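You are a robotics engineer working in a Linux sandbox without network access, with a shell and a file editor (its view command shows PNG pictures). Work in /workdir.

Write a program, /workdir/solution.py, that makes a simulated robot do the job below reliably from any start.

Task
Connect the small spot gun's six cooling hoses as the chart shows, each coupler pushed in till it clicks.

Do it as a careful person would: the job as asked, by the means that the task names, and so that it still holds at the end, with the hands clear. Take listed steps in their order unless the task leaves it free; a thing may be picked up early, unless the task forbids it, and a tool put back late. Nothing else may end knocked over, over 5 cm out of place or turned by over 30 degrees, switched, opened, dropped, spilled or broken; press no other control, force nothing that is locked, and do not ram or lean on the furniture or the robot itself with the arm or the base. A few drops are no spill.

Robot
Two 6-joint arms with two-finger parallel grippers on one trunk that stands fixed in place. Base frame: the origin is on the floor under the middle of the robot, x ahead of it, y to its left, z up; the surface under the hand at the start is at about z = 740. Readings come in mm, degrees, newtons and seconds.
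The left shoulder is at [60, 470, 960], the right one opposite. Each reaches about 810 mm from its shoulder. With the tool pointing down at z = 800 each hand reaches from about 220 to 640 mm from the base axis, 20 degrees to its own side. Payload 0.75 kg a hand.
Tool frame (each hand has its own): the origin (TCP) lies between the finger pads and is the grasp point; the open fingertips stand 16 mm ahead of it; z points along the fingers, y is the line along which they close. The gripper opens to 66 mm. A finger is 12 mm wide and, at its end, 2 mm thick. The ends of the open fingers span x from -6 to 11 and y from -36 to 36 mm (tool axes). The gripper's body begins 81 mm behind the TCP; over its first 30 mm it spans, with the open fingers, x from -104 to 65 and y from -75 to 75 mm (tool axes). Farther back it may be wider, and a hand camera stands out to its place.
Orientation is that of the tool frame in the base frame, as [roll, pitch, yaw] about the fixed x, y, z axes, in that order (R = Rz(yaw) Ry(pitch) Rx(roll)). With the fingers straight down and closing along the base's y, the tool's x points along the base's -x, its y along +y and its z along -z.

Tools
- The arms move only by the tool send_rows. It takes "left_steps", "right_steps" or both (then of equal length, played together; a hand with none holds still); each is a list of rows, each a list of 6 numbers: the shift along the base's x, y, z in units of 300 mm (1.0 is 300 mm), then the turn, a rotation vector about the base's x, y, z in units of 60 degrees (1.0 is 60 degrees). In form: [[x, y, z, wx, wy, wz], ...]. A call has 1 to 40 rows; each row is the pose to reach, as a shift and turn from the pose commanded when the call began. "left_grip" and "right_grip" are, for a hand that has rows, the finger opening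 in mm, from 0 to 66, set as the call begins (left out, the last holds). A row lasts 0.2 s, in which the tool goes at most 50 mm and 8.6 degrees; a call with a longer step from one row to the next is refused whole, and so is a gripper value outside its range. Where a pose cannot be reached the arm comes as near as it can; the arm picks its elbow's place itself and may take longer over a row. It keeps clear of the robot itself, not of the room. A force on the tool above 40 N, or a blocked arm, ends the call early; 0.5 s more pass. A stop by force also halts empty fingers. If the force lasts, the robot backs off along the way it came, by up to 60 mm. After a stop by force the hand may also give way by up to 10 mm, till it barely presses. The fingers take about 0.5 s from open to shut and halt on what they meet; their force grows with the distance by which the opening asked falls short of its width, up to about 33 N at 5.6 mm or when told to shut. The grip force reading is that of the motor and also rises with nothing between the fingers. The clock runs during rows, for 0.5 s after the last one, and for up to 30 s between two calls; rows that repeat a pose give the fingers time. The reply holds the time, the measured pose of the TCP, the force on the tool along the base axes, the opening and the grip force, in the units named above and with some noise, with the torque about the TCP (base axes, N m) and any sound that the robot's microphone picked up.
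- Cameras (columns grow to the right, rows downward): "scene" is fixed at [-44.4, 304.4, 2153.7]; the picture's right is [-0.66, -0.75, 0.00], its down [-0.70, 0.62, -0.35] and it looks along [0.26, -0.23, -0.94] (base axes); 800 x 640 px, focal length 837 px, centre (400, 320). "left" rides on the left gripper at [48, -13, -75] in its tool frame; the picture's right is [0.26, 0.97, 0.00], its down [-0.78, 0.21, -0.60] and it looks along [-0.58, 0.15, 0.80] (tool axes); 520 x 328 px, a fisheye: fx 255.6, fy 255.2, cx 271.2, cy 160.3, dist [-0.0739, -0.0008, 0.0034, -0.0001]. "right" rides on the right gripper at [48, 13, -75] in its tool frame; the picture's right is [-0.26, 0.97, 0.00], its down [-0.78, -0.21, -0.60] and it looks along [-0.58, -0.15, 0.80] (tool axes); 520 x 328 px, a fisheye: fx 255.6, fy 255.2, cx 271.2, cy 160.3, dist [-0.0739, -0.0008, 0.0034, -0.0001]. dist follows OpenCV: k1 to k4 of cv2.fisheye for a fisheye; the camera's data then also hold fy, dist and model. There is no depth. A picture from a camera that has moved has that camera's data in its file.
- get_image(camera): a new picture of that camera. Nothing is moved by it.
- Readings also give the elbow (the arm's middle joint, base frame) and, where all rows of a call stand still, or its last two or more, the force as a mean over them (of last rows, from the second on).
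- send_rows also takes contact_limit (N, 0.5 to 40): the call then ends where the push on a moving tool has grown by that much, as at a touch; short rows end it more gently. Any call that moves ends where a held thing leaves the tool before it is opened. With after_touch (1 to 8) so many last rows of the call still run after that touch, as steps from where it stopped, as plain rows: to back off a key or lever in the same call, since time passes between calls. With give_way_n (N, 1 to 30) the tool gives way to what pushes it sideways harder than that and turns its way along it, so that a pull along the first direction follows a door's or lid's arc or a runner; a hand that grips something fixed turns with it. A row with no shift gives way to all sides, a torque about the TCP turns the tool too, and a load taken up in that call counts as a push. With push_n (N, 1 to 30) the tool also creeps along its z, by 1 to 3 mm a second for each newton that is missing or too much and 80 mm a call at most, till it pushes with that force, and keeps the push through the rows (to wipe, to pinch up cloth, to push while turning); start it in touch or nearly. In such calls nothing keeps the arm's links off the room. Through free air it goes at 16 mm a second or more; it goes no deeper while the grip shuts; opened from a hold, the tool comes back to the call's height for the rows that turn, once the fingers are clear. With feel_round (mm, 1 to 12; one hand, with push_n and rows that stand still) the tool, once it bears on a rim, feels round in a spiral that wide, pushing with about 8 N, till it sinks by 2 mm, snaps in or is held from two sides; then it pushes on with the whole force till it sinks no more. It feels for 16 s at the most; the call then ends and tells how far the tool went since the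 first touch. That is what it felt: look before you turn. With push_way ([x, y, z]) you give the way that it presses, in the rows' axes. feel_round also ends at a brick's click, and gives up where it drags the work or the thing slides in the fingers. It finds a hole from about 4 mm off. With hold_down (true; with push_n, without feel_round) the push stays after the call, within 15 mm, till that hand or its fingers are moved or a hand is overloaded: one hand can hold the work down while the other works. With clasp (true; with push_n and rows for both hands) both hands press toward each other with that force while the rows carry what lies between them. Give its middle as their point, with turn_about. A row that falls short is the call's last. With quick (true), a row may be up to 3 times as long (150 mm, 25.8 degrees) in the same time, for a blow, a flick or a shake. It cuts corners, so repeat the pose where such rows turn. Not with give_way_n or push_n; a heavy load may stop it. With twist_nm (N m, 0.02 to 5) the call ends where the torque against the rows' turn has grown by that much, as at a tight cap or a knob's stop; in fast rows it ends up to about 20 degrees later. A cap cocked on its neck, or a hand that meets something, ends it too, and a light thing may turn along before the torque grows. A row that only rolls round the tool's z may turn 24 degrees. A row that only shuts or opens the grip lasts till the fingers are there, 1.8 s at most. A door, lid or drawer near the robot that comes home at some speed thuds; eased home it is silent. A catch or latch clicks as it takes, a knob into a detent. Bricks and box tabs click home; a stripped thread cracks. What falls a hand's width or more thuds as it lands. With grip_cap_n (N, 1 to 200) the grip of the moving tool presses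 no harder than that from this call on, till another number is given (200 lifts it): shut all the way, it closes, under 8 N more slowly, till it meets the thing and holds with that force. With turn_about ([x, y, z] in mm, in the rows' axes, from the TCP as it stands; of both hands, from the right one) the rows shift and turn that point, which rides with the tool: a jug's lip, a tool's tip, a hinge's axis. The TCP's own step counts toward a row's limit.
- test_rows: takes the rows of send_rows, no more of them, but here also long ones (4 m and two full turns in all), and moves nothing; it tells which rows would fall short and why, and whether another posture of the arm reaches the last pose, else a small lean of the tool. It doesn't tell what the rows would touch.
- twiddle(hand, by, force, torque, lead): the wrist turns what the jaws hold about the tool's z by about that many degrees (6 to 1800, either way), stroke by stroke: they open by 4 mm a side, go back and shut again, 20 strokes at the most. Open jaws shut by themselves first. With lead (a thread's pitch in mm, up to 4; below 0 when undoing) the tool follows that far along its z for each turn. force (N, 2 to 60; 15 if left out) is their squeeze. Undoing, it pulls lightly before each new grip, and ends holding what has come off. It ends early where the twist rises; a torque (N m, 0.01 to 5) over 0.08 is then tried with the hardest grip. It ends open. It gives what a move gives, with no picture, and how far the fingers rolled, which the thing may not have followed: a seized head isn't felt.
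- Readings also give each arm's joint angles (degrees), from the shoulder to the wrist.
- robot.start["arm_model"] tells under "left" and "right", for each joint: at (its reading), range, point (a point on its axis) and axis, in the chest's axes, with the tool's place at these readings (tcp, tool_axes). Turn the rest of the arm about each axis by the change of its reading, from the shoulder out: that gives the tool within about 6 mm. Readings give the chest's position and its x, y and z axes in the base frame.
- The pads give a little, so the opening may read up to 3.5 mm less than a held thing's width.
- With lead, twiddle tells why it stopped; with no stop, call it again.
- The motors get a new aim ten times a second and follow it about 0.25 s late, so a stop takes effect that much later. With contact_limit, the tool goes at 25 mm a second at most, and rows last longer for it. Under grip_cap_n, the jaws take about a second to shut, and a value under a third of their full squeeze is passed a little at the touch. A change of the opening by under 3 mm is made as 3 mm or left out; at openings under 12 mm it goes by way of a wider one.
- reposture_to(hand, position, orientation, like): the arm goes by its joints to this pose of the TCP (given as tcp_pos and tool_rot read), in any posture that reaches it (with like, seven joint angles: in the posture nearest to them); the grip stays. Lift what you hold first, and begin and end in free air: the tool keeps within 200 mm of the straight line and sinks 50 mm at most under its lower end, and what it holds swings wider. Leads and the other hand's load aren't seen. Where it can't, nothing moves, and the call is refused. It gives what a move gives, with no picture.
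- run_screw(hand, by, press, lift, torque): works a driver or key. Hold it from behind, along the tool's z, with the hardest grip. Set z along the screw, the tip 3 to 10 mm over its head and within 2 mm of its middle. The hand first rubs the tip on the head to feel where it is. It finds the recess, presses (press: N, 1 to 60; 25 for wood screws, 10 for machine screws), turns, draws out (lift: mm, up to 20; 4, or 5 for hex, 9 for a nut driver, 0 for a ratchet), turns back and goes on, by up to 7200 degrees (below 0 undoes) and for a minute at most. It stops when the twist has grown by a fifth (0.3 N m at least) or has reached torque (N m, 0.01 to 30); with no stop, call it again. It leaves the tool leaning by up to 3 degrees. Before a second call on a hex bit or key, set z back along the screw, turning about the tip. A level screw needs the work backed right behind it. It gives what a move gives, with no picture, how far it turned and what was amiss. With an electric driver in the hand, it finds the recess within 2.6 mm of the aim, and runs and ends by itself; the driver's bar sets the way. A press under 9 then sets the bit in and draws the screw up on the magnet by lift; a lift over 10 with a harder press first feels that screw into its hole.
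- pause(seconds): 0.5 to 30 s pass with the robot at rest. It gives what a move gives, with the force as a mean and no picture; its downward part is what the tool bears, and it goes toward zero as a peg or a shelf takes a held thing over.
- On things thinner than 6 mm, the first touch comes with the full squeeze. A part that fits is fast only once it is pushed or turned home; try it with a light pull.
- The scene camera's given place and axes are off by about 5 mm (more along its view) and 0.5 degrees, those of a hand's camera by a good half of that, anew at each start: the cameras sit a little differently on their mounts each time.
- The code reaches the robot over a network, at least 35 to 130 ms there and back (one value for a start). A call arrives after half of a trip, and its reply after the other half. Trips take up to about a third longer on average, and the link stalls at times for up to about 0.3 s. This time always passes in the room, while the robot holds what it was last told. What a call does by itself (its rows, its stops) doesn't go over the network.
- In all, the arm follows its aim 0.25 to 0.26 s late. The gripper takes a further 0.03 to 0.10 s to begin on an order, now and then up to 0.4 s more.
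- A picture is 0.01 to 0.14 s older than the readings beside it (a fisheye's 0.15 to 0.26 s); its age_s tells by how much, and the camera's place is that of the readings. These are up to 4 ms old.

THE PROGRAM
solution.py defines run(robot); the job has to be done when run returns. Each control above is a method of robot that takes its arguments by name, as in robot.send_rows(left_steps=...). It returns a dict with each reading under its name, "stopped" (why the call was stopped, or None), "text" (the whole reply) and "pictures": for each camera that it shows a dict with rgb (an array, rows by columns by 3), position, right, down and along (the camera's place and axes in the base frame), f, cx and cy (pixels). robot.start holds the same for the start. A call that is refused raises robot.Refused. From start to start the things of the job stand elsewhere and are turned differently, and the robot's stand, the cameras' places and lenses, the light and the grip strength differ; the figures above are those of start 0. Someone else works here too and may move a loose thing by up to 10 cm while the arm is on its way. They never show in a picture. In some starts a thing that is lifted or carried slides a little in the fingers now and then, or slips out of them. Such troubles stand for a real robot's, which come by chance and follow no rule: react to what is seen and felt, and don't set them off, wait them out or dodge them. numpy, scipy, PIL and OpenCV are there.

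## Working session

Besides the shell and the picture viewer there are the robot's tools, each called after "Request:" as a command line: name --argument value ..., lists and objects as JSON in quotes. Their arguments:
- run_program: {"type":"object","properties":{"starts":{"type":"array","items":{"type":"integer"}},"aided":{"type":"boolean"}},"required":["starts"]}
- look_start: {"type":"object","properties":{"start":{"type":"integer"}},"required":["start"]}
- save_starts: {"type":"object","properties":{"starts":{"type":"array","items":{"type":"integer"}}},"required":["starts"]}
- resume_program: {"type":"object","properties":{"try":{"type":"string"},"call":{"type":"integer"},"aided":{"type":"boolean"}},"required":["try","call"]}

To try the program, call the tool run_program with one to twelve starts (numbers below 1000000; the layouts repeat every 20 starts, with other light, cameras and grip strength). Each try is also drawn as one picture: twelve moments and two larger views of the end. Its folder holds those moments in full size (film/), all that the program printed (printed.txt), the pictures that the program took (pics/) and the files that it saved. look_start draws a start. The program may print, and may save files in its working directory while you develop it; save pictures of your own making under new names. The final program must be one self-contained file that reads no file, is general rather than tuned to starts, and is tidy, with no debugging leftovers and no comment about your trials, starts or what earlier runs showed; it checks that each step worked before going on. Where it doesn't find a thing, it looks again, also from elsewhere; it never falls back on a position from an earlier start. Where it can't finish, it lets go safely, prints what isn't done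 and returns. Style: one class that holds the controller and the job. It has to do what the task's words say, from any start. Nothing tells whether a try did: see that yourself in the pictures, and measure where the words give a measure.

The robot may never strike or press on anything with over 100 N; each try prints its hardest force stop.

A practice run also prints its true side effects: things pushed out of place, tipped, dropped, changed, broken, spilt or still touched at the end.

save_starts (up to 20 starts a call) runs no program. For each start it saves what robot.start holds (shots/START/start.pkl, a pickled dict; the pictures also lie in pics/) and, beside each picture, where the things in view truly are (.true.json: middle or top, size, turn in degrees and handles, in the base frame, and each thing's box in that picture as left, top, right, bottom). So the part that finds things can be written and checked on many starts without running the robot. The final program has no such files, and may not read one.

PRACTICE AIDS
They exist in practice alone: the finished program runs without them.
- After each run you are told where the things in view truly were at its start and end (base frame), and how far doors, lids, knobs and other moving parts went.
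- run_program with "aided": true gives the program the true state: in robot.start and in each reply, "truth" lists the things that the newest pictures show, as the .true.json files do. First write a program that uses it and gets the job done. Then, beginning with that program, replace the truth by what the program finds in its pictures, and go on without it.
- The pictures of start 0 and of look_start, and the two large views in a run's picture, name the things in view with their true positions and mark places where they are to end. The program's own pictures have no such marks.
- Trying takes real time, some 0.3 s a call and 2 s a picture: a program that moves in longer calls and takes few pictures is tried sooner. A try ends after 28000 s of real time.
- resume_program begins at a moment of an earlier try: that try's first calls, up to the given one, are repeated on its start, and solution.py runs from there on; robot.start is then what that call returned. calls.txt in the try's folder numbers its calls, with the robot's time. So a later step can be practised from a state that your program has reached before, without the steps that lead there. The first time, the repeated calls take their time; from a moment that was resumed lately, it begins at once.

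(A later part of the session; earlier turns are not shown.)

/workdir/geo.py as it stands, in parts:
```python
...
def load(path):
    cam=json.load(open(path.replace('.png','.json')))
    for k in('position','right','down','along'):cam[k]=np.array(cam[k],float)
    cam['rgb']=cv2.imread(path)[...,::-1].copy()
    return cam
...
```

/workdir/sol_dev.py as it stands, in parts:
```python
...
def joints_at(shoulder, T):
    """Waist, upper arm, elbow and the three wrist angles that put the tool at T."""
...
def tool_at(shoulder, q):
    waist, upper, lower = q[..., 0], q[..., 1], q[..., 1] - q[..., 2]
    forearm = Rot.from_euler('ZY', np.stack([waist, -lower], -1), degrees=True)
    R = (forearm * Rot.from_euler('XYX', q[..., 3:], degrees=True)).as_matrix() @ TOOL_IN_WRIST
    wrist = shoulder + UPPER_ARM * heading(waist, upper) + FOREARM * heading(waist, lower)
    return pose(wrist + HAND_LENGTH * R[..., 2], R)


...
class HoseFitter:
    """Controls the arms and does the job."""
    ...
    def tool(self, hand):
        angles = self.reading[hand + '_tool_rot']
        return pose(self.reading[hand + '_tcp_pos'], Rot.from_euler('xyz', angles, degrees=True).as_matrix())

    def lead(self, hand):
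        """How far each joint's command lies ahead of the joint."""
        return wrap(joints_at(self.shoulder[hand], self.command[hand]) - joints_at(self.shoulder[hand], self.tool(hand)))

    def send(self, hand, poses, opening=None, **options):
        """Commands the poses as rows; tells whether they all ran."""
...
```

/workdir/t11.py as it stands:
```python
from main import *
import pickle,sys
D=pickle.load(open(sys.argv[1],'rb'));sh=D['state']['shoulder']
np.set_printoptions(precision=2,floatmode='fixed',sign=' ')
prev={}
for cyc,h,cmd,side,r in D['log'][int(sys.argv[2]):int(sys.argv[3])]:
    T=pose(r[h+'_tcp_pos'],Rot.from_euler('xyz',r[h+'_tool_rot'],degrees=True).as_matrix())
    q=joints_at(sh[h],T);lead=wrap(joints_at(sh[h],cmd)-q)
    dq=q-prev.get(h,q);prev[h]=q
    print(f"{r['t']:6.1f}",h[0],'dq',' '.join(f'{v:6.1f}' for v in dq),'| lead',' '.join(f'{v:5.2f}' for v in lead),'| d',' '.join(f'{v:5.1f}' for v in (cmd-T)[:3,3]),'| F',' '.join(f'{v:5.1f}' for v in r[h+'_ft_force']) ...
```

View /workdir/v/m.png

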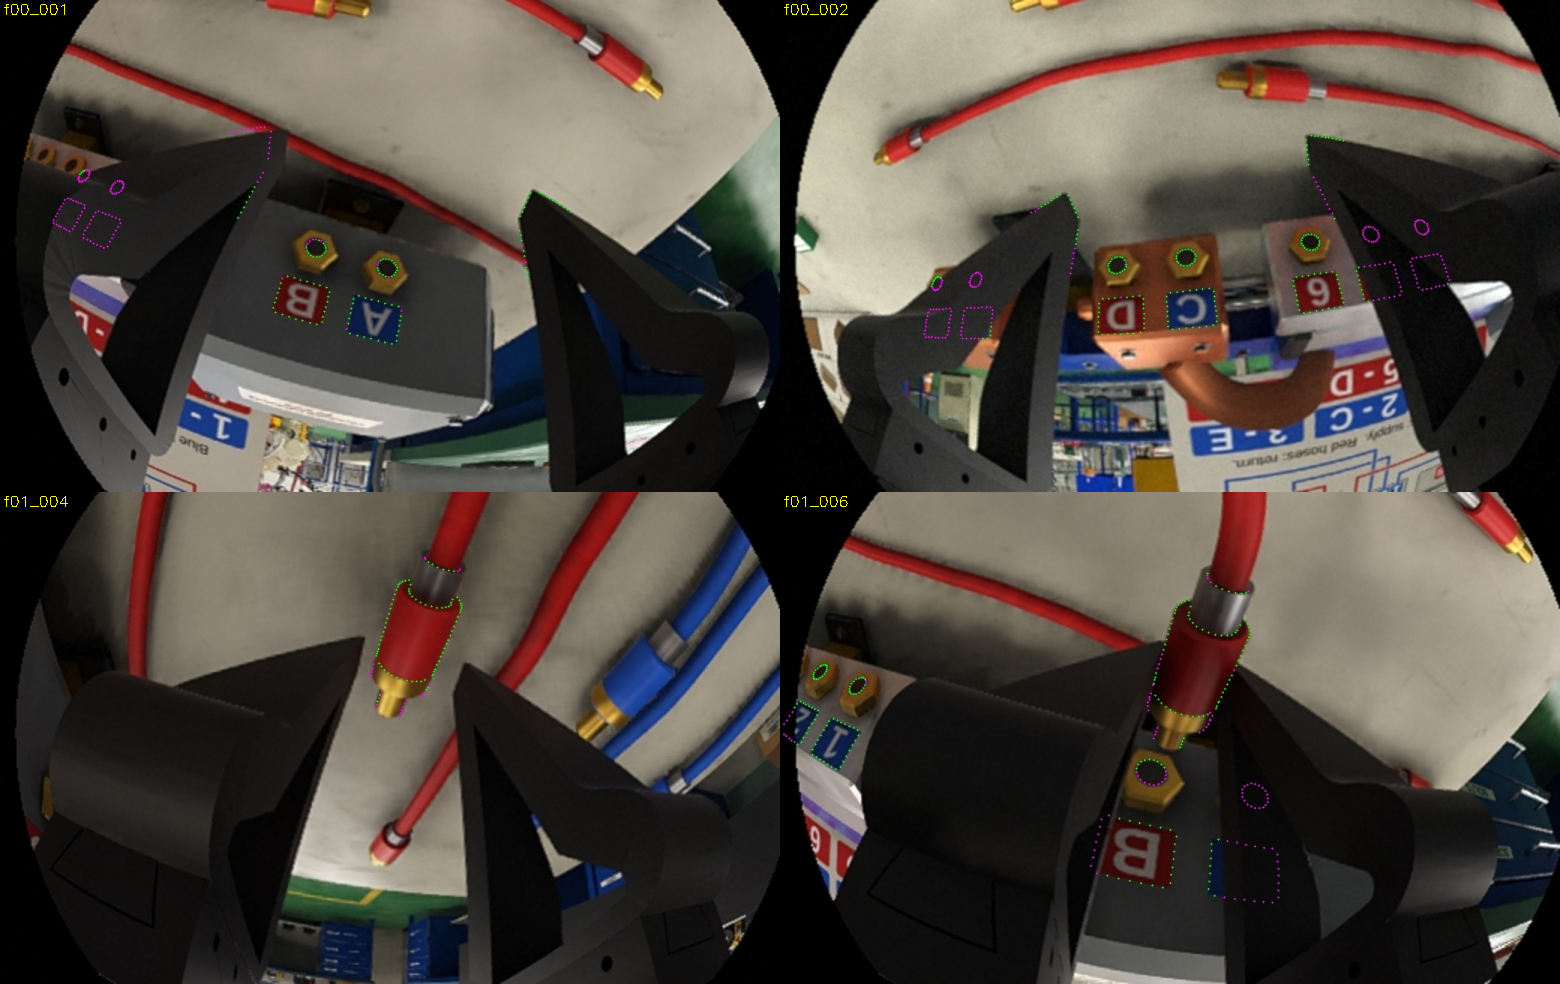

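```bash
cd /workdir && cat mont.py; sed -n 9,75p runs/016_start1/printed.txt | cut -c1-170; python3 t11.py runs/016_start1/log.pkl 16 42
```

```text
import sys,cv2,numpy as np,os
def mont(files,out,cols=3,scale=1.0,crop=None):
    ims=[]
    for f in files:
        im=cv2.imread(f) if isinstance(f,str) else f
        if crop: im=im[crop[1]:crop[3],crop[0]:crop[2]]
        im=cv2.resize(im,None,fx=scale,fy=scale,interpolation=cv2.INTER_CUBIC if scale>1 else cv2.INTER_AREA)
        if isinstance(f,str): cv2.putText(im,os.path.basename(f)[:-4],(3,14),0,0.5,(0,255,255),1)
        ims.append(im)
    H=max(i.shape[0] for i in ims);W=max(i.shape[1] for i in ims)
    rows=(len(ims)+cols-1)//cols
    M=np.zeros((rows*H,cols*W,3),np.uint8)
    for k,im in enumerate(ims):
        M[k//cols*H:k//cols*H+im.shape[0],k%cols*W:k%cols*W+im.shape[1]]=im
    cv2.imwrite(out,M)
if __name__=='__main__':
    a=sys.argv[1:]
    crop=None
    if ',' in a[2]: crop=[int(v) for v in a.pop(2).split(',')]
    mont(a[2:],'/workdir/v/m.png',int(a[0]),float(a[1]),crop)
  hover: reg [-2.8 -7.7 -0.7] 0.81 fit [-5.7 -4.6 -6.3] [-0.  -3.  -4.9] 0.8
  near: fit [-9.8 -4.7 -6.1] [-0.  -4.4 -6.2] 0.77
   at [-2.3  0.1  9. ] [1.2, -1.3, 4.7]
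   at [-1.6  0.6  4.1] [1.9, -4.1, 9.6]
   at [-1.6  0.3  4.1] [-11.8, 9.1, 12.1]
  width 15.4 33.3
  sight: slip [-0.6  2.5 -3.4] [ 0.   0.7 -0.8] 0.64 socket [ -7.3 -15.6  -1.5] [ 2.3 -1.3 -5.8] 128 tip [-25.2  -3.9   7.8]
  sight: slip [ 0.   3.1 -3.8] [-0.   0.3 -0.8] 0.69 socket [ -8.2 -15.3  -2. ] [ 2.3 -1.4 -6. ] 116 tip [-14.5   1.6  -0.6]
   tip [-11.2   0.4   0.2] [-11.2, 8.8, 1.3]
   tip [-7.9  0.3  0.4] [-10.6, 6.4, 2.2]
   tip [-6.2  0.2 -1.2] [-11.6, 7.7, 3.2]
   tip [-3.7 -1.   0.6] [-9.8, 6.4, 0.4]
   tip [-3.1 -0.5  0.6] [-5.9, 2.9, 4.0]
   tip [-1.8  0.  -1.5] [-11.8, 9.0, 0.9]
   tip [-0.6  0.5 -0.4] [4.3, -4.9, -6.6]
   press 0 [ 3.6 -0.2  3.1] [-5.1, 3.0, -5.7] 
   press 3 [ 3.9 -1.6  5. ] [-19.2, 7.9, -3.6] 
   press 6 [ 4.  -1.7  5.1] [-16.3, 2.1, -1.0] 
   press 9 [ 4.  -2.   5.1] [-25.9, 9.6, -1.5] 
  sight: slip [-0.   2.7 -4.1] [-0.  -0.4 -1. ] 0.65 socket [ -8.3 -16.4  -2. ] [ 2.2 -1.7 -6.1] 127 tip [-23.    1.3   2.6]
  sight: slip [ 0.1  2.9 -3.9] [-0.   0.  -0.9] 0.67 socket [ -7.7 -15.5  -1.9] [ 2.3 -1.7 -6.2] 118 tip [-13.3  -0.8  -1.2]
   tip [-10.4   0.3   0.3] [-5.7, 3.2, -2.3]
   tip [-7.9  0.4  0.3] [-9.9, 5.6, 3.6]
   tip [-5.1  0.1 -0.7] [-11.6, 7.8, 2.0]
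   tip [-1.8  0.3 -1.3] [-12.9, 8.4, 1.5]
   tip [-1.8 -0.2 -1.1] [-2.0, 0.4, -4.0]
   tip [ 0.6 -0.5 -0.1] [5.7, -4.3, -6.3]
   press 0 [2.3 0.9 0.7] [-2.9, 1.2, -8.5] 
   press 3 [ 3.  -0.   3.3] [-14.0, 5.6, -6.8] 
   press 6 [ 3.1 -0.   3.9] [-21.1, 9.6, -4.6] 
   press 9 [ 3.4 -0.7  4.8] [-24.0, 9.0, -2.6] 
  sight: slip [-0.   3.1 -3.9] [-0.   0.1 -0.8] 0.67 socket [ -8.  -16.1  -1.9] [ 2.1 -1.9 -6.3] 128 tip [-23.2   1.    1.5]
  sight: slip [ 0.1  2.8 -3.9] [-0.   0.2 -0.8] 0.67 socket [ -7.8 -15.3  -2.9] [ 2.2 -1.9 -6.3] 123 tip [-16.1  -0.5  -0.7]
   tip [-14.    0.3  -0.9] [-10.1, 6.5, 2.1]
   tip [-10.6   0.5  -0. ] [-11.3, 8.2, 2.6]
   tip [-9.1  0.8 -0.2] [-10.3, 5.1, 2.6]
   tip [-4.9  0.1  0.1] [-11.0, 9.1, 2.1]
   tip [-4.  -0.3 -1.1] [-11.1, 7.4, 2.8]
   tip [-2.7 -0.7  0.1] [-6.7, 3.5, -3.9]
   tip [-0.2 -0.4  1.7] [-12.1, 6.5, 0.8]
   press 0 [ 2.8 -0.6 -0.5] [-12.1, 8.7, 1.0] 
   press 3 [ 3.2 -0.9 -1.3] [-20.6, 9.1, 3.8] 
   press 6 [ 3.4 -0.9 -1.4] [-18.7, 6.2, 6.9] 
   press 9 [ 3.5 -1.  -1.5] [-32.1, 14.6, 5.5] 
  sight: slip [-0.1  2.9 -3.8] [-0.  -0.9 -0.7] 0.69 socket [ -8.  -16.7  -1.9] [ 2.  -1.9 -6.3] 127 tip [-23.3   0.7  -0.6]
  sight: slip [-0.6  3.  -3.7] [-0.  -0.4 -0.7] 0.68 socket [ -7.1 -14.6  -2.5] [ 2.1 -2.  -6.5] 118 tip [-14.7  -2.    1.4]
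   tip [-12.6  -0.2  -1. ] [-0.5, -1.1, 4.1]
   tip [-9.8 -0.7  0.9] [-10.1, 8.0, 2.4]
   tip [-7.7  0.   0.1] [-12.5, 7.8, 1.4]
   tip [-4.5  1.1  0.2] [-11.9, 8.2, 2.6]
   tip [-3.7  0.8 -0.6] [-9.0, 7.1, 1.6]
   tip [-2.   0.2  0.1] [-11.5, 7.9, 1.8]
   tip [0.1 0.1 0.3] [-7.9, 5.2, 3.1]
   press 0 [ 1.8 -0.7 -1.5] [-15.8, 9.3, 2.5] 
   press 3 [ 1.8 -1.  -1.6] [-11.8, 5.3, 3.0] 
   press 6 [ 1.9 -1.  -1.7] [-25.8, 12.5, 3.3] 
  sight: slip [-0.6  2.8 -4. ] [-0.  -0.1 -0.7] 0.68 socket [ -8.1 -16.5  -2.2] [ 2.  -2.2 -6.4] 127 tip [-23.1   2.3  -0.8]
  sight: slip [-0.3  2.7 -3.7] [-0.  -0.  -0.6] 0.69 socket [ -7.2 -15.4  -2.4] [ 2.1 -2.2 -6.5] 118 tip [-15.1  -1.5   0.5]
   tip [-12.5  -1.5   0.6] [-10.6, 6.2, 3.7]
   tip [-10.3  -0.6  -0. ] [-10.0, 6.8, 2.5]
   tip [-8.3  0.5 -0.4] [-12.5, 7.9, 1.1]
   tip [-5.9  0.3 -0.2] [-11.7, 9.1, 2.0]
   tip [-3.5  0.6 -1. ] [-12.0, 9.0, 2.3]
   tip [-2.   0.1 -0.3] [-11.4, 7.2, 0.6]
   tip [ 0.6 -0.5  0.1] [-12.9, 6.9, 0.5]
   press 0 [ 2.8 -0.1 -0.5] [-13.3, 9.1, 2.9] 
   press 3 [ 5.4  1.3 -1.1] [-18.4, 12.1, 2.1] 
  56.9 l dq    0.0    0.0    0.0    0.0    0.0    0.0 | lead  0.19 -1.20 -0.79  0.59  0.47 -0.09 | d   2.5   1.9  -6.0 | F   2.9  -2.8   5.4 M  0.17  0.30  0.16
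  57.9 l dq    0.5   -0.5   -0.8    0.0    0.5    0.6 | lead  0.23 -1.30 -1.74  0.27  0.71 -0.05 | d   6.4  -1.3  -2.6 | F -11.6   8.5   1.6 M -0.30 -0.17  0.04
  59.1 l dq    0.0   -0.4   -0.9    0.1    0.5   -0.1 | lead  0.27 -1.23 -1.59 -0.03  0.62  0.44 | d   5.7  -1.2  -2.8 | F -11.2   8.8   1.3 M -0.22 -0.22 -0.02
  60.1 l dq    0.3   -0.5   -1.0   -0.6    0.7    1.4 | lead  0.13 -1.14 -1.29  0.23  0.28 -0.28 | d   4.8  -1.4  -3.3 | F -10.6   6.4   2.2 M -0.12 -0.26 -0.09
  61.1 l dq    0.0   -0.4   -0.4    0.3   -0.0   -0.5 | lead  0.20 -1.06 -1.44  0.26  0.39 -0.21 | d   5.9  -1.3  -2.0 | F -11.6   7.7   3.2 M -0.06  0.02  0.06
  62.0 l dq    0.0   -0.0   -0.4   -0.0    0.0   -0.0 | lead  0.20 -0.50 -1.19  0.27  0.50  0.03 | d   5.4  -0.9   1.4 | F  -9.8   6.4   0.4 M -0.24 -0.25 -0.02
  63.0 l dq    0.2   -0.0   -0.1   -0.4   -0.0    0.5 | lead  0.21 -1.14 -1.36  0.20  0.72  0.06 | d   4.4  -0.1  -3.2 | F  -5.9   2.9   4.0 M  0.28  0.16  0.04
  64.0 l dq    0.2   -0.5   -0.5   -0.2    0.3    0.4 | lead  0.27 -1.03 -1.49  0.19  0.73  0.20 | d   5.5  -0.3  -1.8 | F -11.8   9.0   0.9 M -0.15 -0.32 -0.06
  64.9 l dq    0.0    0.0   -0.1    0.3    0.1   -0.0 | lead  0.27  1.01 -1.47  0.11  0.69  0.25 | d   9.3  -3.3  15.3 | F   4.3  -4.9  -6.6 M  0.19  0.29  0.14
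  65.9 l dq    0.2    0.0   -0.6   -0.0    0.1    0.2 | lead  0.23  0.57 -1.69  0.02  1.09  0.25 | d   8.3  -3.0  12.5 | F  -5.1   3.0  -5.7 M -0.24 -0.26 -0.01
  66.9 l dq    0.2   -0.0   -0.7   -1.2    0.8    1.1 | lead  0.62  0.23 -2.15  0.84  0.15 -0.13 | d  15.4  -2.1  13.0 | F -19.2   7.9  -3.6 M -0.07 -0.20 -0.07
  67.8 l dq    0.1   -0.0   -0.1   -0.2    0.1    0.2 | lead  0.92  0.41 -2.22  0.69 -0.50  0.11 | d  18.8  -2.2  15.4 | F -16.3   2.1  -1.0 M  0.44  0.38  0.06
  68.8 l dq    0.1    0.1    0.1   -0.5   -0.2    0.3 | lead  0.99  0.48 -2.51  1.25 -0.69 -0.11 | d  22.1  -2.2  17.8 | F -25.9   9.6  -1.5 M  0.20  0.16  0.00
  70.0 l dq   -0.0   -0.1   -0.1   -0.0    0.2   -0.2 | lead  0.31  1.09 -1.33  0.14  0.52  0.46 | d   9.3  -2.7  15.6 | F   2.4  -4.7  -4.4 M  0.15  0.13  0.00
  71.3 l dq   -0.4    0.9    3.1    0.8   -2.3   -0.9 | lead -0.12  1.48 -0.15  0.29 -0.18 -0.15 | d   4.0  -3.4  13.2 | F  13.9  -8.8  -5.3 M  0.15  0.26  0.11
  72.7 l dq   -1.2    2.7    4.3    0.9   -1.9   -2.0 | lead -0.27  1.09 -0.34  0.30  0.07 -0.47 | d   2.9  -4.1  10.4 | F  11.9  -8.5  -6.3 M  0.19  0.10 -0.03
  74.0 l dq    0.1   -0.6   -0.7   -1.0    0.5    0.7 | lead  0.26 -1.42 -2.00  0.13  1.18 -0.09 | d   6.4  -1.3  -2.6 | F -10.8   8.7   2.3 M -0.21 -0.28 -0.06
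  74.9 l dq    0.8   -1.4   -2.5   -0.7    1.2    1.2 | lead  0.14 -1.08 -1.57  0.37  0.93 -0.35 | d   5.1  -0.9  -1.8 | F -11.1   7.0   1.9 M -0.18 -0.27 -0.02
  76.2 l dq    0.1   -0.0   -0.3    0.7    0.0   -0.2 | lead  0.19  0.33 -1.19  0.28  0.02 -0.09 | d   8.2  -3.3   8.6 | F  -5.7   3.2  -2.3 M  0.09  0.18  0.07
  77.1 l dq    0.2   -0.1   -0.1    0.0   -0.5   -0.0 | lead  0.12 -1.21 -1.68  0.31  0.56  0.12 | d   6.2  -2.1  -2.1 | F  -9.9   5.6   3.6 M  0.18  0.25  0.16
  78.1 l dq    0.3   -0.5   -0.8   -0.6    0.4    1.4 | lead  0.00 -1.10 -1.61  0.37  1.03 -0.58 | d   4.4  -1.6  -1.9 | F -11.6   7.8   2.0 M -0.14 -0.28 -0.03
  79.1 l dq    0.1   -0.6   -1.0    0.3    0.7   -0.5 | lead  0.03 -0.75 -1.19  0.22  0.63 -0.47 | d   3.8  -1.4  -0.8 | F -12.9   8.4   1.5 M -0.29 -0.20  0.03
  80.0 l dq    0.0   -0.0   -0.1   -0.2    0.1    0.2 | lead  0.01  0.77 -1.19  0.64  0.56 -0.53 | d   7.4  -3.2  12.1 | F  -2.0   0.4  -4.0 M  0.05 -0.05 -0.04
  81.0 l dq    0.0    0.0   -0.0    0.3   -0.5   -0.3 | lead -0.01  1.41 -1.03  0.49  0.54 -0.31 | d   7.5  -3.8  16.7 | F   5.7  -4.3  -6.3 M  0.20  0.24  0.09
  82.0 l dq    0.3    0.0   -0.1   -0.1    0.0    0.4 | lead  0.08  0.96 -1.82 -0.00  1.22  0.21 | d   8.8  -4.8  16.3 | F  -2.9   1.2  -8.5 M -0.05 -0.20 -0.01
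  82.9 l dq   -0.0    0.0   -0.8   -0.5    1.1    0.3 | lead  0.36  0.85 -1.74  0.54  0.04  0.06 | d  13.0  -4.1  16.1 | F -14.0   5.6  -6.8 M -0.11 -0.21 -0.09
```

```bash
cd /workdir && sed -n 18,30p runs/016_start1/calls.txt; cp solution.py sol_dev.py; cat > solution.py <<'EOF'
import sys;sys.path.insert(0,'/workdir')
from sol_dev import *
import pickle
np.set_printoptions(precision=2,floatmode='fixed',sign=' ')
def run(robot):
    f=HoseFitter(robot);h='left';sh=f.shoulder[h]
    L=pickle.load(open('/workdir/runs/016_start1/log.pkl','rb'))['log']
    f.command[h]=min(L,key=lambda e:abs(e[4]['t']-robot.start['t']))[2]
    qc=joints_at(sh,f.command[h]);P=[np.array(f.reading[h+'_joint angles']),f.tool(h),joints_at(sh,f.tool(h))]
    print(P[0],P[2])
    def step(d,rows=2):
        nonlocal qc
        qc=qc+d
        f.send(h,np.array([tool_at(sh,qc)]*rows));a=np.array(f.reading[h+'_joint angles']);T=f.tool(h);q=joints_at(sh,T)
        print(np.array(d,float),'dq',q-P[2],'lead',f.lead(h),'dT',(T-P[1])[:3,3],f.reading[h+'_ft_force']);P[:]=a,T,q
    for k in range(3):step([0]*6)
    step([0,3,3,0,0,0],3);step([0,2,4,0,0,0],3);step([0,-2.5,-1.5,0,0,0],3)
    for k in range(6):step([0,-.3,-.5,0,0,0])
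    for k in range(2):step([0]*6,6)
    for k in range(5):step([.15,0,0,0,0,0])
    for k in range(6):step([-.15,0,0,0,0,0])
    for k in range(5):step([0,0,0,-.3,0,0])
    for k in range(5):step([0,0,0,0,-.3,0])
EOF
```

```text
18 45.0 s send_rows
19 46.0 s send_rows
20 47.1 s send_rows
21 50.3 s send_rows
22 55.5 s send_rows
23 55.5 s get_image
24 56.9 s send_rows
25 57.9 s send_rows
26 58.0 s get_image
27 59.1 s send_rows
28 60.1 s send_rows
29 61.1 s send_rows
30 62.0 s send_rows
```

Request:
resume_program --try "016_start1" --call 24

```text
start 1: the program ran to its end; ended at 93 s after 35 calls; force stops 0; side effects: gh red hose a is still touched; picture: runs/017_start1/film.png
truly, at the start (base frame, mm): blue cooling hose middle [221.0, -20.0, 745.0]; blue hose coupler middle [229.0, 230.0, 748.0], turned -2.0 degrees; blue hose coupler middle [213.0, -270.0, 748.0], turned -2.0 degrees; blue cooling hose middle [287.0, 53.0, 745.0]; blue hose coupler middle [293.0, 303.0, 748.0], turned -1.0 degrees; blue hose coupler middle [282.0, -197.0, 748.0], turned -1.0 degrees; blue cooling hose middle [302.0, -81.0, 745.0]; blue hose coupler middle [316.0, 168.0, 748.0], turned -3.0 degrees; blue hose coupler middle [288.0, -331.0, 748.0], turned -3.0 degrees; red cooling hose middle [356.0, 68.0, 745.0]; red hose coupler middle [356.0, 318.0, 748.0], turned 0.0 degrees; red hose coupler middle [356.0, -182.0, 748.0], turned 0.0 degrees; red cooling hose middle [398.0, -69.0, 745.0]; red hose coupler middle [388.0, 180.0, 748.0], turned 3.0 degrees; red hose coupler middle [408.0, -319.0, 748.0], turned 3.0 degrees; red cooling hose middle [469.0, 143.0, 745.0]
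truly, at the end (base frame, mm): blue cooling hose middle [221.0, -20.0, 745.0]; blue hose coupler middle [229.0, 230.0, 748.0], turned -2.0 degrees; blue hose coupler middle [213.0, -270.0, 748.0], turned -2.0 degrees; blue cooling hose middle [287.0, 53.0, 745.0]; blue hose coupler middle [293.0, 303.0, 748.0], turned -1.0 degrees; blue hose coupler middle [282.0, -197.0, 748.0], turned -1.0 degrees; blue cooling hose middle [302.0, -81.0, 745.0]; blue hose coupler middle [316.0, 168.0, 748.0], turned -3.0 degrees; blue hose coupler middle [288.0, -331.0, 748.0], turned -3.0 degrees; red cooling hose middle [356.0, 68.0, 745.0]; red hose coupler middle [356.0, 318.0, 748.0], turned 0.0 degrees; red hose coupler middle [356.0, -182.0, 748.0], turned 0.0 degrees; red cooling hose middle [341.0, 53.0, 765.0]; red hose coupler middle [423.0, 225.0, 795.0], turned -142.0 degrees; red hose coupler middle [385.0, -183.0, 749.0], turned -166.0 degrees; red cooling hose middle [469.0, 143.0, 745.0]
.07 -1.33  0.29  0.42 -0.20] dT [ 0.20 -0.10  0.10] [-11.1, 8.5, 1.7]
[-0.15  0.00  0.00  0.00  0.00  0.00] dq [-0.03 -0.04 -0.08  0.18 -0.12 -0.07] lead [-0.17 -1.03 -1.24  0.11  0.54 -0.13] dT [ 0.80 -0.50  0.20] [-6.2, 5.2, 3.3]
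[-0.15  0.00  0.00  0.00  0.00  0.00] dq [-0.14 -0.01  0.03  0.10 -0.12 -0.02] lead [-0.19 -1.02 -1.27  0.01  0.66 -0.11] dT [-0.30 -0.90 -0.10] [-2.7, 2.8, 4.3]
[-0.15  0.00  0.00  0.00  0.00  0.00] dq [-0.14  0.01 -0.00  0.03  0.04 -0.16] lead [-0.20 -1.03 -1.27 -0.01  0.62  0.05] dT [-0.60 -0.80  0.10] [-3.4, 4.0, 3.8]
[-0.15  0.00  0.00  0.00  0.00  0.00] dq [-0.15 -0.04 -0.05 -0.32  0.23  0.31] lead [-0.20 -1.00 -1.22  0.31  0.39 -0.26] dT [-1.50 -1.00 -0.30] [-9.6, 7.1, 1.0]
[-0.15  0.00  0.00  0.00  0.00  0.00] dq [-0.18 -0.01 -0.07  0.18  0.04 -0.02] lead [-0.17 -0.99 -1.14  0.13  0.36 -0.24] dT [-0.20 -1.10  0.30] [-3.1, 3.1, 4.0]
[ 0.00  0.00  0.00 -0.30  0.00  0.00] dq [-0.06 -0.01  0.01 -0.06 -0.04 -0.21] lead [-0.11 -0.98 -1.15 -0.11  0.40 -0.03] dT [-0.30 -0.50 -0.10] [-3.3, 3.0, 2.2]
[ 0.00  0.00  0.00 -0.30  0.00  0.00] dq [-0.01 -0.02  0.02 -0.31 -0.08  0.13] lead [-0.10 -0.96 -1.18 -0.10  0.48 -0.16] dT [-0.50 -0.60 -0.30] [-2.8, 3.6, 2.7]
[ 0.00  0.00  0.00 -0.30  0.00  0.00] dq [-0.00  0.00  0.03 -0.27 -0.04 -0.09] lead [-0.10 -0.96 -1.21 -0.13  0.52 -0.07] dT [-0.50 -0.40 -0.20] [-2.9, 2.8, 2.0]
[ 0.00  0.00  0.00 -0.30  0.00  0.00] dq [ 0.02 -0.03 -0.09 -0.42  0.11  0.16] lead [-0.12 -0.94 -1.12 -0.01  0.41 -0.23] dT [-0.40 -0.60  0.00] [-3.4, 2.4, 2.9]
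[ 0.00  0.00  0.00 -0.30  0.00  0.00] dq [-0.03  0.01  0.04 -0.06 -0.07 -0.19] lead [-0.08 -0.95 -1.17 -0.25  0.48 -0.04] dT [-0.30 -0.30 -0.10] [0.1, 0.6, 3.2]
[ 0.00  0.00  0.00  0.00 -0.30  0.00] dq [ 0.02  0.01  0.02 -0.12 -0.08  0.11] lead [-0.10 -0.96 -1.18 -0.13  0.26 -0.16] dT [ 0.00 -0.20  0.00] [-7.4, 6.4, 2.9]
[ 0.00  0.00  0.00  0.00 -0.30  0.00] dq [ 0.01 -0.10 -0.12 -0.36 -0.43  0.09] lead [-0.11 -0.86 -1.06  0.23  0.38 -0.25] dT [ 1.00 -1.90 -0.10] [-1.1, 1.0, 1.8]
[ 0.00  0.00  0.00  0.00 -0.30  0.00] dq [-0.01 -0.02 -0.01  0.00 -0.01 -0.02] lead [-0.10 -0.84 -1.05  0.22  0.09 -0.24] dT [ 0.00 -0.10 -0.10] [-5.5, 5.2, 3.4]
[ 0.00  0.00  0.00  0.00 -0.30  0.00] dq [-0.02  0.03  0.02  0.23 -0.80 -0.10] lead [-0.08 -0.86 -1.07 -0.00  0.59 -0.14] dT [ 2.10 -1.70  0.60] [-0.1, -0.8, 3.4]
[ 0.00  0.00  0.00  0.00 -0.30  0.00] dq [ 0.02  0.01  0.03 -0.33 -0.06  0.18] lead [-0.10 -0.88 -1.11  0.32  0.35 -0.32] dT [-0.40 -0.40 -0.10] [-3.0, 0.3, 1.7]
```

```bash
cd /workdir && cat $(ls -d runs/* | tail -1)/printed.txt
```

```text
[ 37.70  26.50   0.00 103.20 -11.40  39.30  40.80] [-37.67  52.39  92.02  11.39  39.23 -40.78]
[ 0.00  0.00  0.00  0.00  0.00  0.00] dq [-0.04 -0.03  0.04  0.15  0.00 -0.16] lead [ 0.24 -1.19 -0.83  0.44  0.44  0.08] dT [-0.20  0.20 -0.40] [2.3, -2.7, 5.0]
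[ 0.00  0.00  0.00  0.00  0.00  0.00] dq [ 0.04 -0.06 -0.05 -0.11  0.06  0.12] lead [ 0.21 -1.13 -0.77  0.56  0.37 -0.04] dT [ 0.00  0.10 -0.30] [1.9, -2.5, 4.3]
[ 0.00  0.00  0.00  0.00  0.00  0.00] dq [ 0.01 -0.01  0.06  0.01 -0.07 -0.01] lead [ 0.19 -1.13 -0.84  0.54  0.44 -0.04] dT [-0.10  0.20 -0.30] [0.2, -1.4, 4.8]
[ 0.00  3.00  3.00  0.00  0.00  0.00] dq [ 0.15  0.71  2.78 -0.05 -0.09  0.22] lead [ 0.05  1.17 -0.62  0.59  0.53 -0.26] dT [-12.80  11.10  -7.20] [11.4, -9.7, -5.5]
[ 0.00  2.00  4.00  0.00  0.00  0.00] dq [-0.02  2.07  3.70  0.22  0.01 -0.17] lead [ 0.07  1.10 -0.32  0.37  0.52 -0.09] dT [-15.90  12.60  -0.60] [11.7, -7.6, -7.7]
[ 0.00 -2.50 -1.50  0.00  0.00  0.00] dq [-0.02 -0.20 -0.34  0.15 -0.02 -0.03] lead [ 0.09 -1.21 -1.47  0.21  0.54 -0.06] dT [ 1.70 -1.10  0.10] [-9.1, 7.6, 3.1]
[ 0.00 -0.30 -0.50  0.00  0.00  0.00] dq [-0.01 -0.40 -0.73  0.03  0.12 -0.10] lead [ 0.11 -1.10 -1.25  0.18  0.42  0.04] dT [ 2.90 -2.20  0.10] [-8.8, 7.9, 2.5]
[ 0.00 -0.30 -0.50  0.00  0.00  0.00] dq [ 0.04 -0.27 -0.39  0.20  0.12 -0.21] lead [ 0.07 -1.13 -1.35 -0.02  0.30  0.25] dT [ 1.80 -0.40 -0.30] [-7.3, 6.6, 4.0]
[ 0.00 -0.30 -0.50  0.00  0.00  0.00] dq [-0.04 -0.40 -0.45  0.10 -0.02 -0.11] lead [ 0.11 -1.03 -1.40 -0.12  0.33  0.36] dT [ 1.70 -1.40 -1.00] [-9.9, 7.5, 2.7]
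[ 0.00 -0.30 -0.50  0.00  0.00  0.00] dq [ 0.02 -0.26 -0.51 -0.50 -0.02  0.84] lead [ 0.08 -1.07 -1.40  0.39  0.34 -0.48] dT [ 1.60 -2.40  0.10] [-10.5, 6.7, 2.4]
[ 0.00 -0.30 -0.50  0.00  0.00  0.00] dq [ 0.01 -0.01 -0.09  0.17 -0.35 -0.22] lead [ 0.07 -1.36 -1.81  0.22  0.69 -0.26] dT [ 1.60 -0.90  0.50] [-8.5, 6.0, 4.2]
[ 0.00 -0.30 -0.50  0.00  0.00  0.00] dq [ 0.00 -0.46 -0.81  0.02  0.14 -0.07] lead [ 0.07 -1.19 -1.49  0.19  0.55 -0.19] dT [ 3.20 -2.30  0.00] [-10.1, 9.0, 1.6]
[ 0.00  0.00  0.00  0.00  0.00  0.00] dq [ 0.03  0.02  0.01 -0.03 -0.13  0.05] lead [ 0.04 -1.21 -1.50  0.22  0.68 -0.24] dT [ 0.40 -0.20  0.20] [-9.0, 6.3, 2.1]
[ 0.00  0.00  0.00  0.00  0.00  0.00] dq [-0.01 -0.06 -0.07  0.00  0.00 -0.01] lead [ 0.05 -1.15 -1.43  0.22  0.68 -0.23] dT [ 0.20 -0.20 -0.20] [-2.8, 3.6, 3.3]
[ 0.15  0.00  0.00  0.00  0.00  0.00] dq [ 0.01 -0.01 -0.02 -0.00  0.01  0.01] lead [ 0.19 -1.14 -1.41  0.23  0.67 -0.24] dT [ 0.10  0.00  0.00] [-6.1, 4.8, 3.0]
[ 0.15  0.00  0.00  0.00  0.00  0.00] dq [ 0.00 -0.01  0.00  0.00 -0.01 -0.00] lead [ 0.34 -1.13 -1.41  0.22  0.68 -0.24] dT [ 0.00  0.00 -0.10] [-1.5, 0.7, 3.6]
[ 0.15  0.00  0.00  0.00  0.00  0.00] dq [ 0.39 -0.04 -0.02  0.11 -0.09 -0.10] lead [ 0.10 -1.09 -1.39  0.11  0.77 -0.14] dT [ 2.10  2.40 -0.10] [-4.4, 4.9, 2.9]
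[ 0.15  0.00  0.00  0.00  0.00  0.00] dq [ 0.03 -0.01 -0.03 -0.01  0.01  0.04] lead [ 0.22 -1.08 -1.37  0.12  0.77 -0.18] dT [ 0.20  0.10  0.00] [-5.3, 4.0, 2.8]
[ 0.15  0.00  0.00  0.00  0.00  0.00] dq [ 0.27  0.01  0.02 -0.16  0.31  0.00] lead [ 0.10 -1.09 -1.38  0.28  0.46 -0.18] dT [ 0.10  2.30 -0.20] [-9.5, 5.0, 2.5]
[-0.15  0.00  0.00  0.00  0.00  0.00] dq [ 0.01 -0.02 -0.06 -0.01  0.04  0.02] lead [-0.05 -1.07 -1.33  0.29  0.42 -0.20] dT [ 0.20 -0.10  0.10] [-11.1, 8.5, 1.7]
[-0.15  0.00  0.00  0.00  0.00  0.00] dq [-0.03 -0.04 -0.08  0.18 -0.12 -0.07] lead [-0.17 -1.03 -1.24  0.11  0.54 -0.13] dT [ 0.80 -0.50  0.20] [-6.2, 5.2, 3.3]
[-0.15  0.00  0.00  0.00  0.00  0.00] dq [-0.14 -0.01  0.03  0.10 -0.12 -0.02] lead [-0.19 -1.02 -1.27  0.01  0.66 -0.11] dT [-0.30 -0.90 -0.10] [-2.7, 2.8, 4.3]
[-0.15  0.00  0.00  0.00  0.00  0.00] dq [-0.14  0.01 -0.00  0.03  0.04 -0.16] lead [-0.20 -1.03 -1.27 -0.01  0.62  0.05] dT [-0.60 -0.80  0.10] [-3.4, 4.0, 3.8]
[-0.15  0.00  0.00  0.00  0.00  0.00] dq [-0.15 -0.04 -0.05 -0.32  0.23  0.31] lead [-0.20 -1.00 -1.22  0.31  0.39 -0.26] dT [-1.50 -1.00 -0.30] [-9.6, 7.1, 1.0]
[-0.15  0.00  0.00  0.00  0.00  0.00] dq [-0.18 -0.01 -0.07  0.18  0.04 -0.02] lead [-0.17 -0.99 -1.14  0.13  0.36 -0.24] dT [-0.20 -1.10  0.30] [-3.1, 3.1, 4.0]
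[ 0.00  0.00  0.00 -0.30  0.00  0.00] dq [-0.06 -0.01  0.01 -0.06 -0.04 -0.21] lead [-0.11 -0.98 -1.15 -0.11  0.40 -0.03] dT [-0.30 -0.50 -0.10] [-3.3, 3.0, 2.2]
[ 0.00  0.00  0.00 -0.30  0.00  0.00] dq [-0.01 -0.02  0.02 -0.31 -0.08  0.13] lead [-0.10 -0.96 -1.18 -0.10  0.48 -0.16] dT [-0.50 -0.60 -0.30] [-2.8, 3.6, 2.7]
[ 0.00  0.00  0.00 -0.30  0.00  0.00] dq [-0.00  0.00  0.03 -0.27 -0.04 -0.09] lead [-0.10 -0.96 -1.21 -0.13  0.52 -0.07] dT [-0.50 -0.40 -0.20] [-2.9, 2.8, 2.0]
[ 0.00  0.00  0.00 -0.30  0.00  0.00] dq [ 0.02 -0.03 -0.09 -0.42  0.11  0.16] lead [-0.12 -0.94 -1.12 -0.01  0.41 -0.23] dT [-0.40 -0.60  0.00] [-3.4, 2.4, 2.9]
[ 0.00  0.00  0.00 -0.30  0.00  0.00] dq [-0.03  0.01  0.04 -0.06 -0.07 -0.19] lead [-0.08 -0.95 -1.17 -0.25  0.48 -0.04] dT [-0.30 -0.30 -0.10] [0.1, 0.6, 3.2]
[ 0.00  0.00  0.00  0.00 -0.30  0.00] dq [ 0.02  0.01  0.02 -0.12 -0.08  0.11] lead [-0.10 -0.96 -1.18 -0.13  0.26 -0.16] dT [ 0.00 -0.20  0.00] [-7.4, 6.4, 2.9]
[ 0.00  0.00  0.00  0.00 -0.30  0.00] dq [ 0.01 -0.10 -0.12 -0.36 -0.43  0.09] lead [-0.11 -0.86 -1.06  0.23  0.38 -0.25] dT [ 1.00 -1.90 -0.10] [-1.1, 1.0, 1.8]
[ 0.00  0.00  0.00  0.00 -0.30  0.00] dq [-0.01 -0.02 -0.01  0.00 -0.01 -0.02] lead [-0.10 -0.84 -1.05  0.22  0.09 -0.24] dT [ 0.00 -0.10 -0.10] [-5.5, 5.2, 3.4]
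[ 0.00  0.00  0.00  0.00 -0.30  0.00] dq [-0.02  0.03  0.02  0.23 -0.80 -0.10] lead [-0.08 -0.86 -1.07 -0.00  0.59 -0.14] dT [ 2.10 -1.70  0.60] [-0.1, -0.8, 3.4]
[ 0.00  0.00  0.00  0.00 -0.30  0.00] dq [ 0.02  0.01  0.03 -0.33 -0.06  0.18] lead [-0.10 -0.88 -1.11  0.32  0.35 -0.32] dT [-0.40 -0.40 -0.10] [-3.0, 0.3, 1.7]
```

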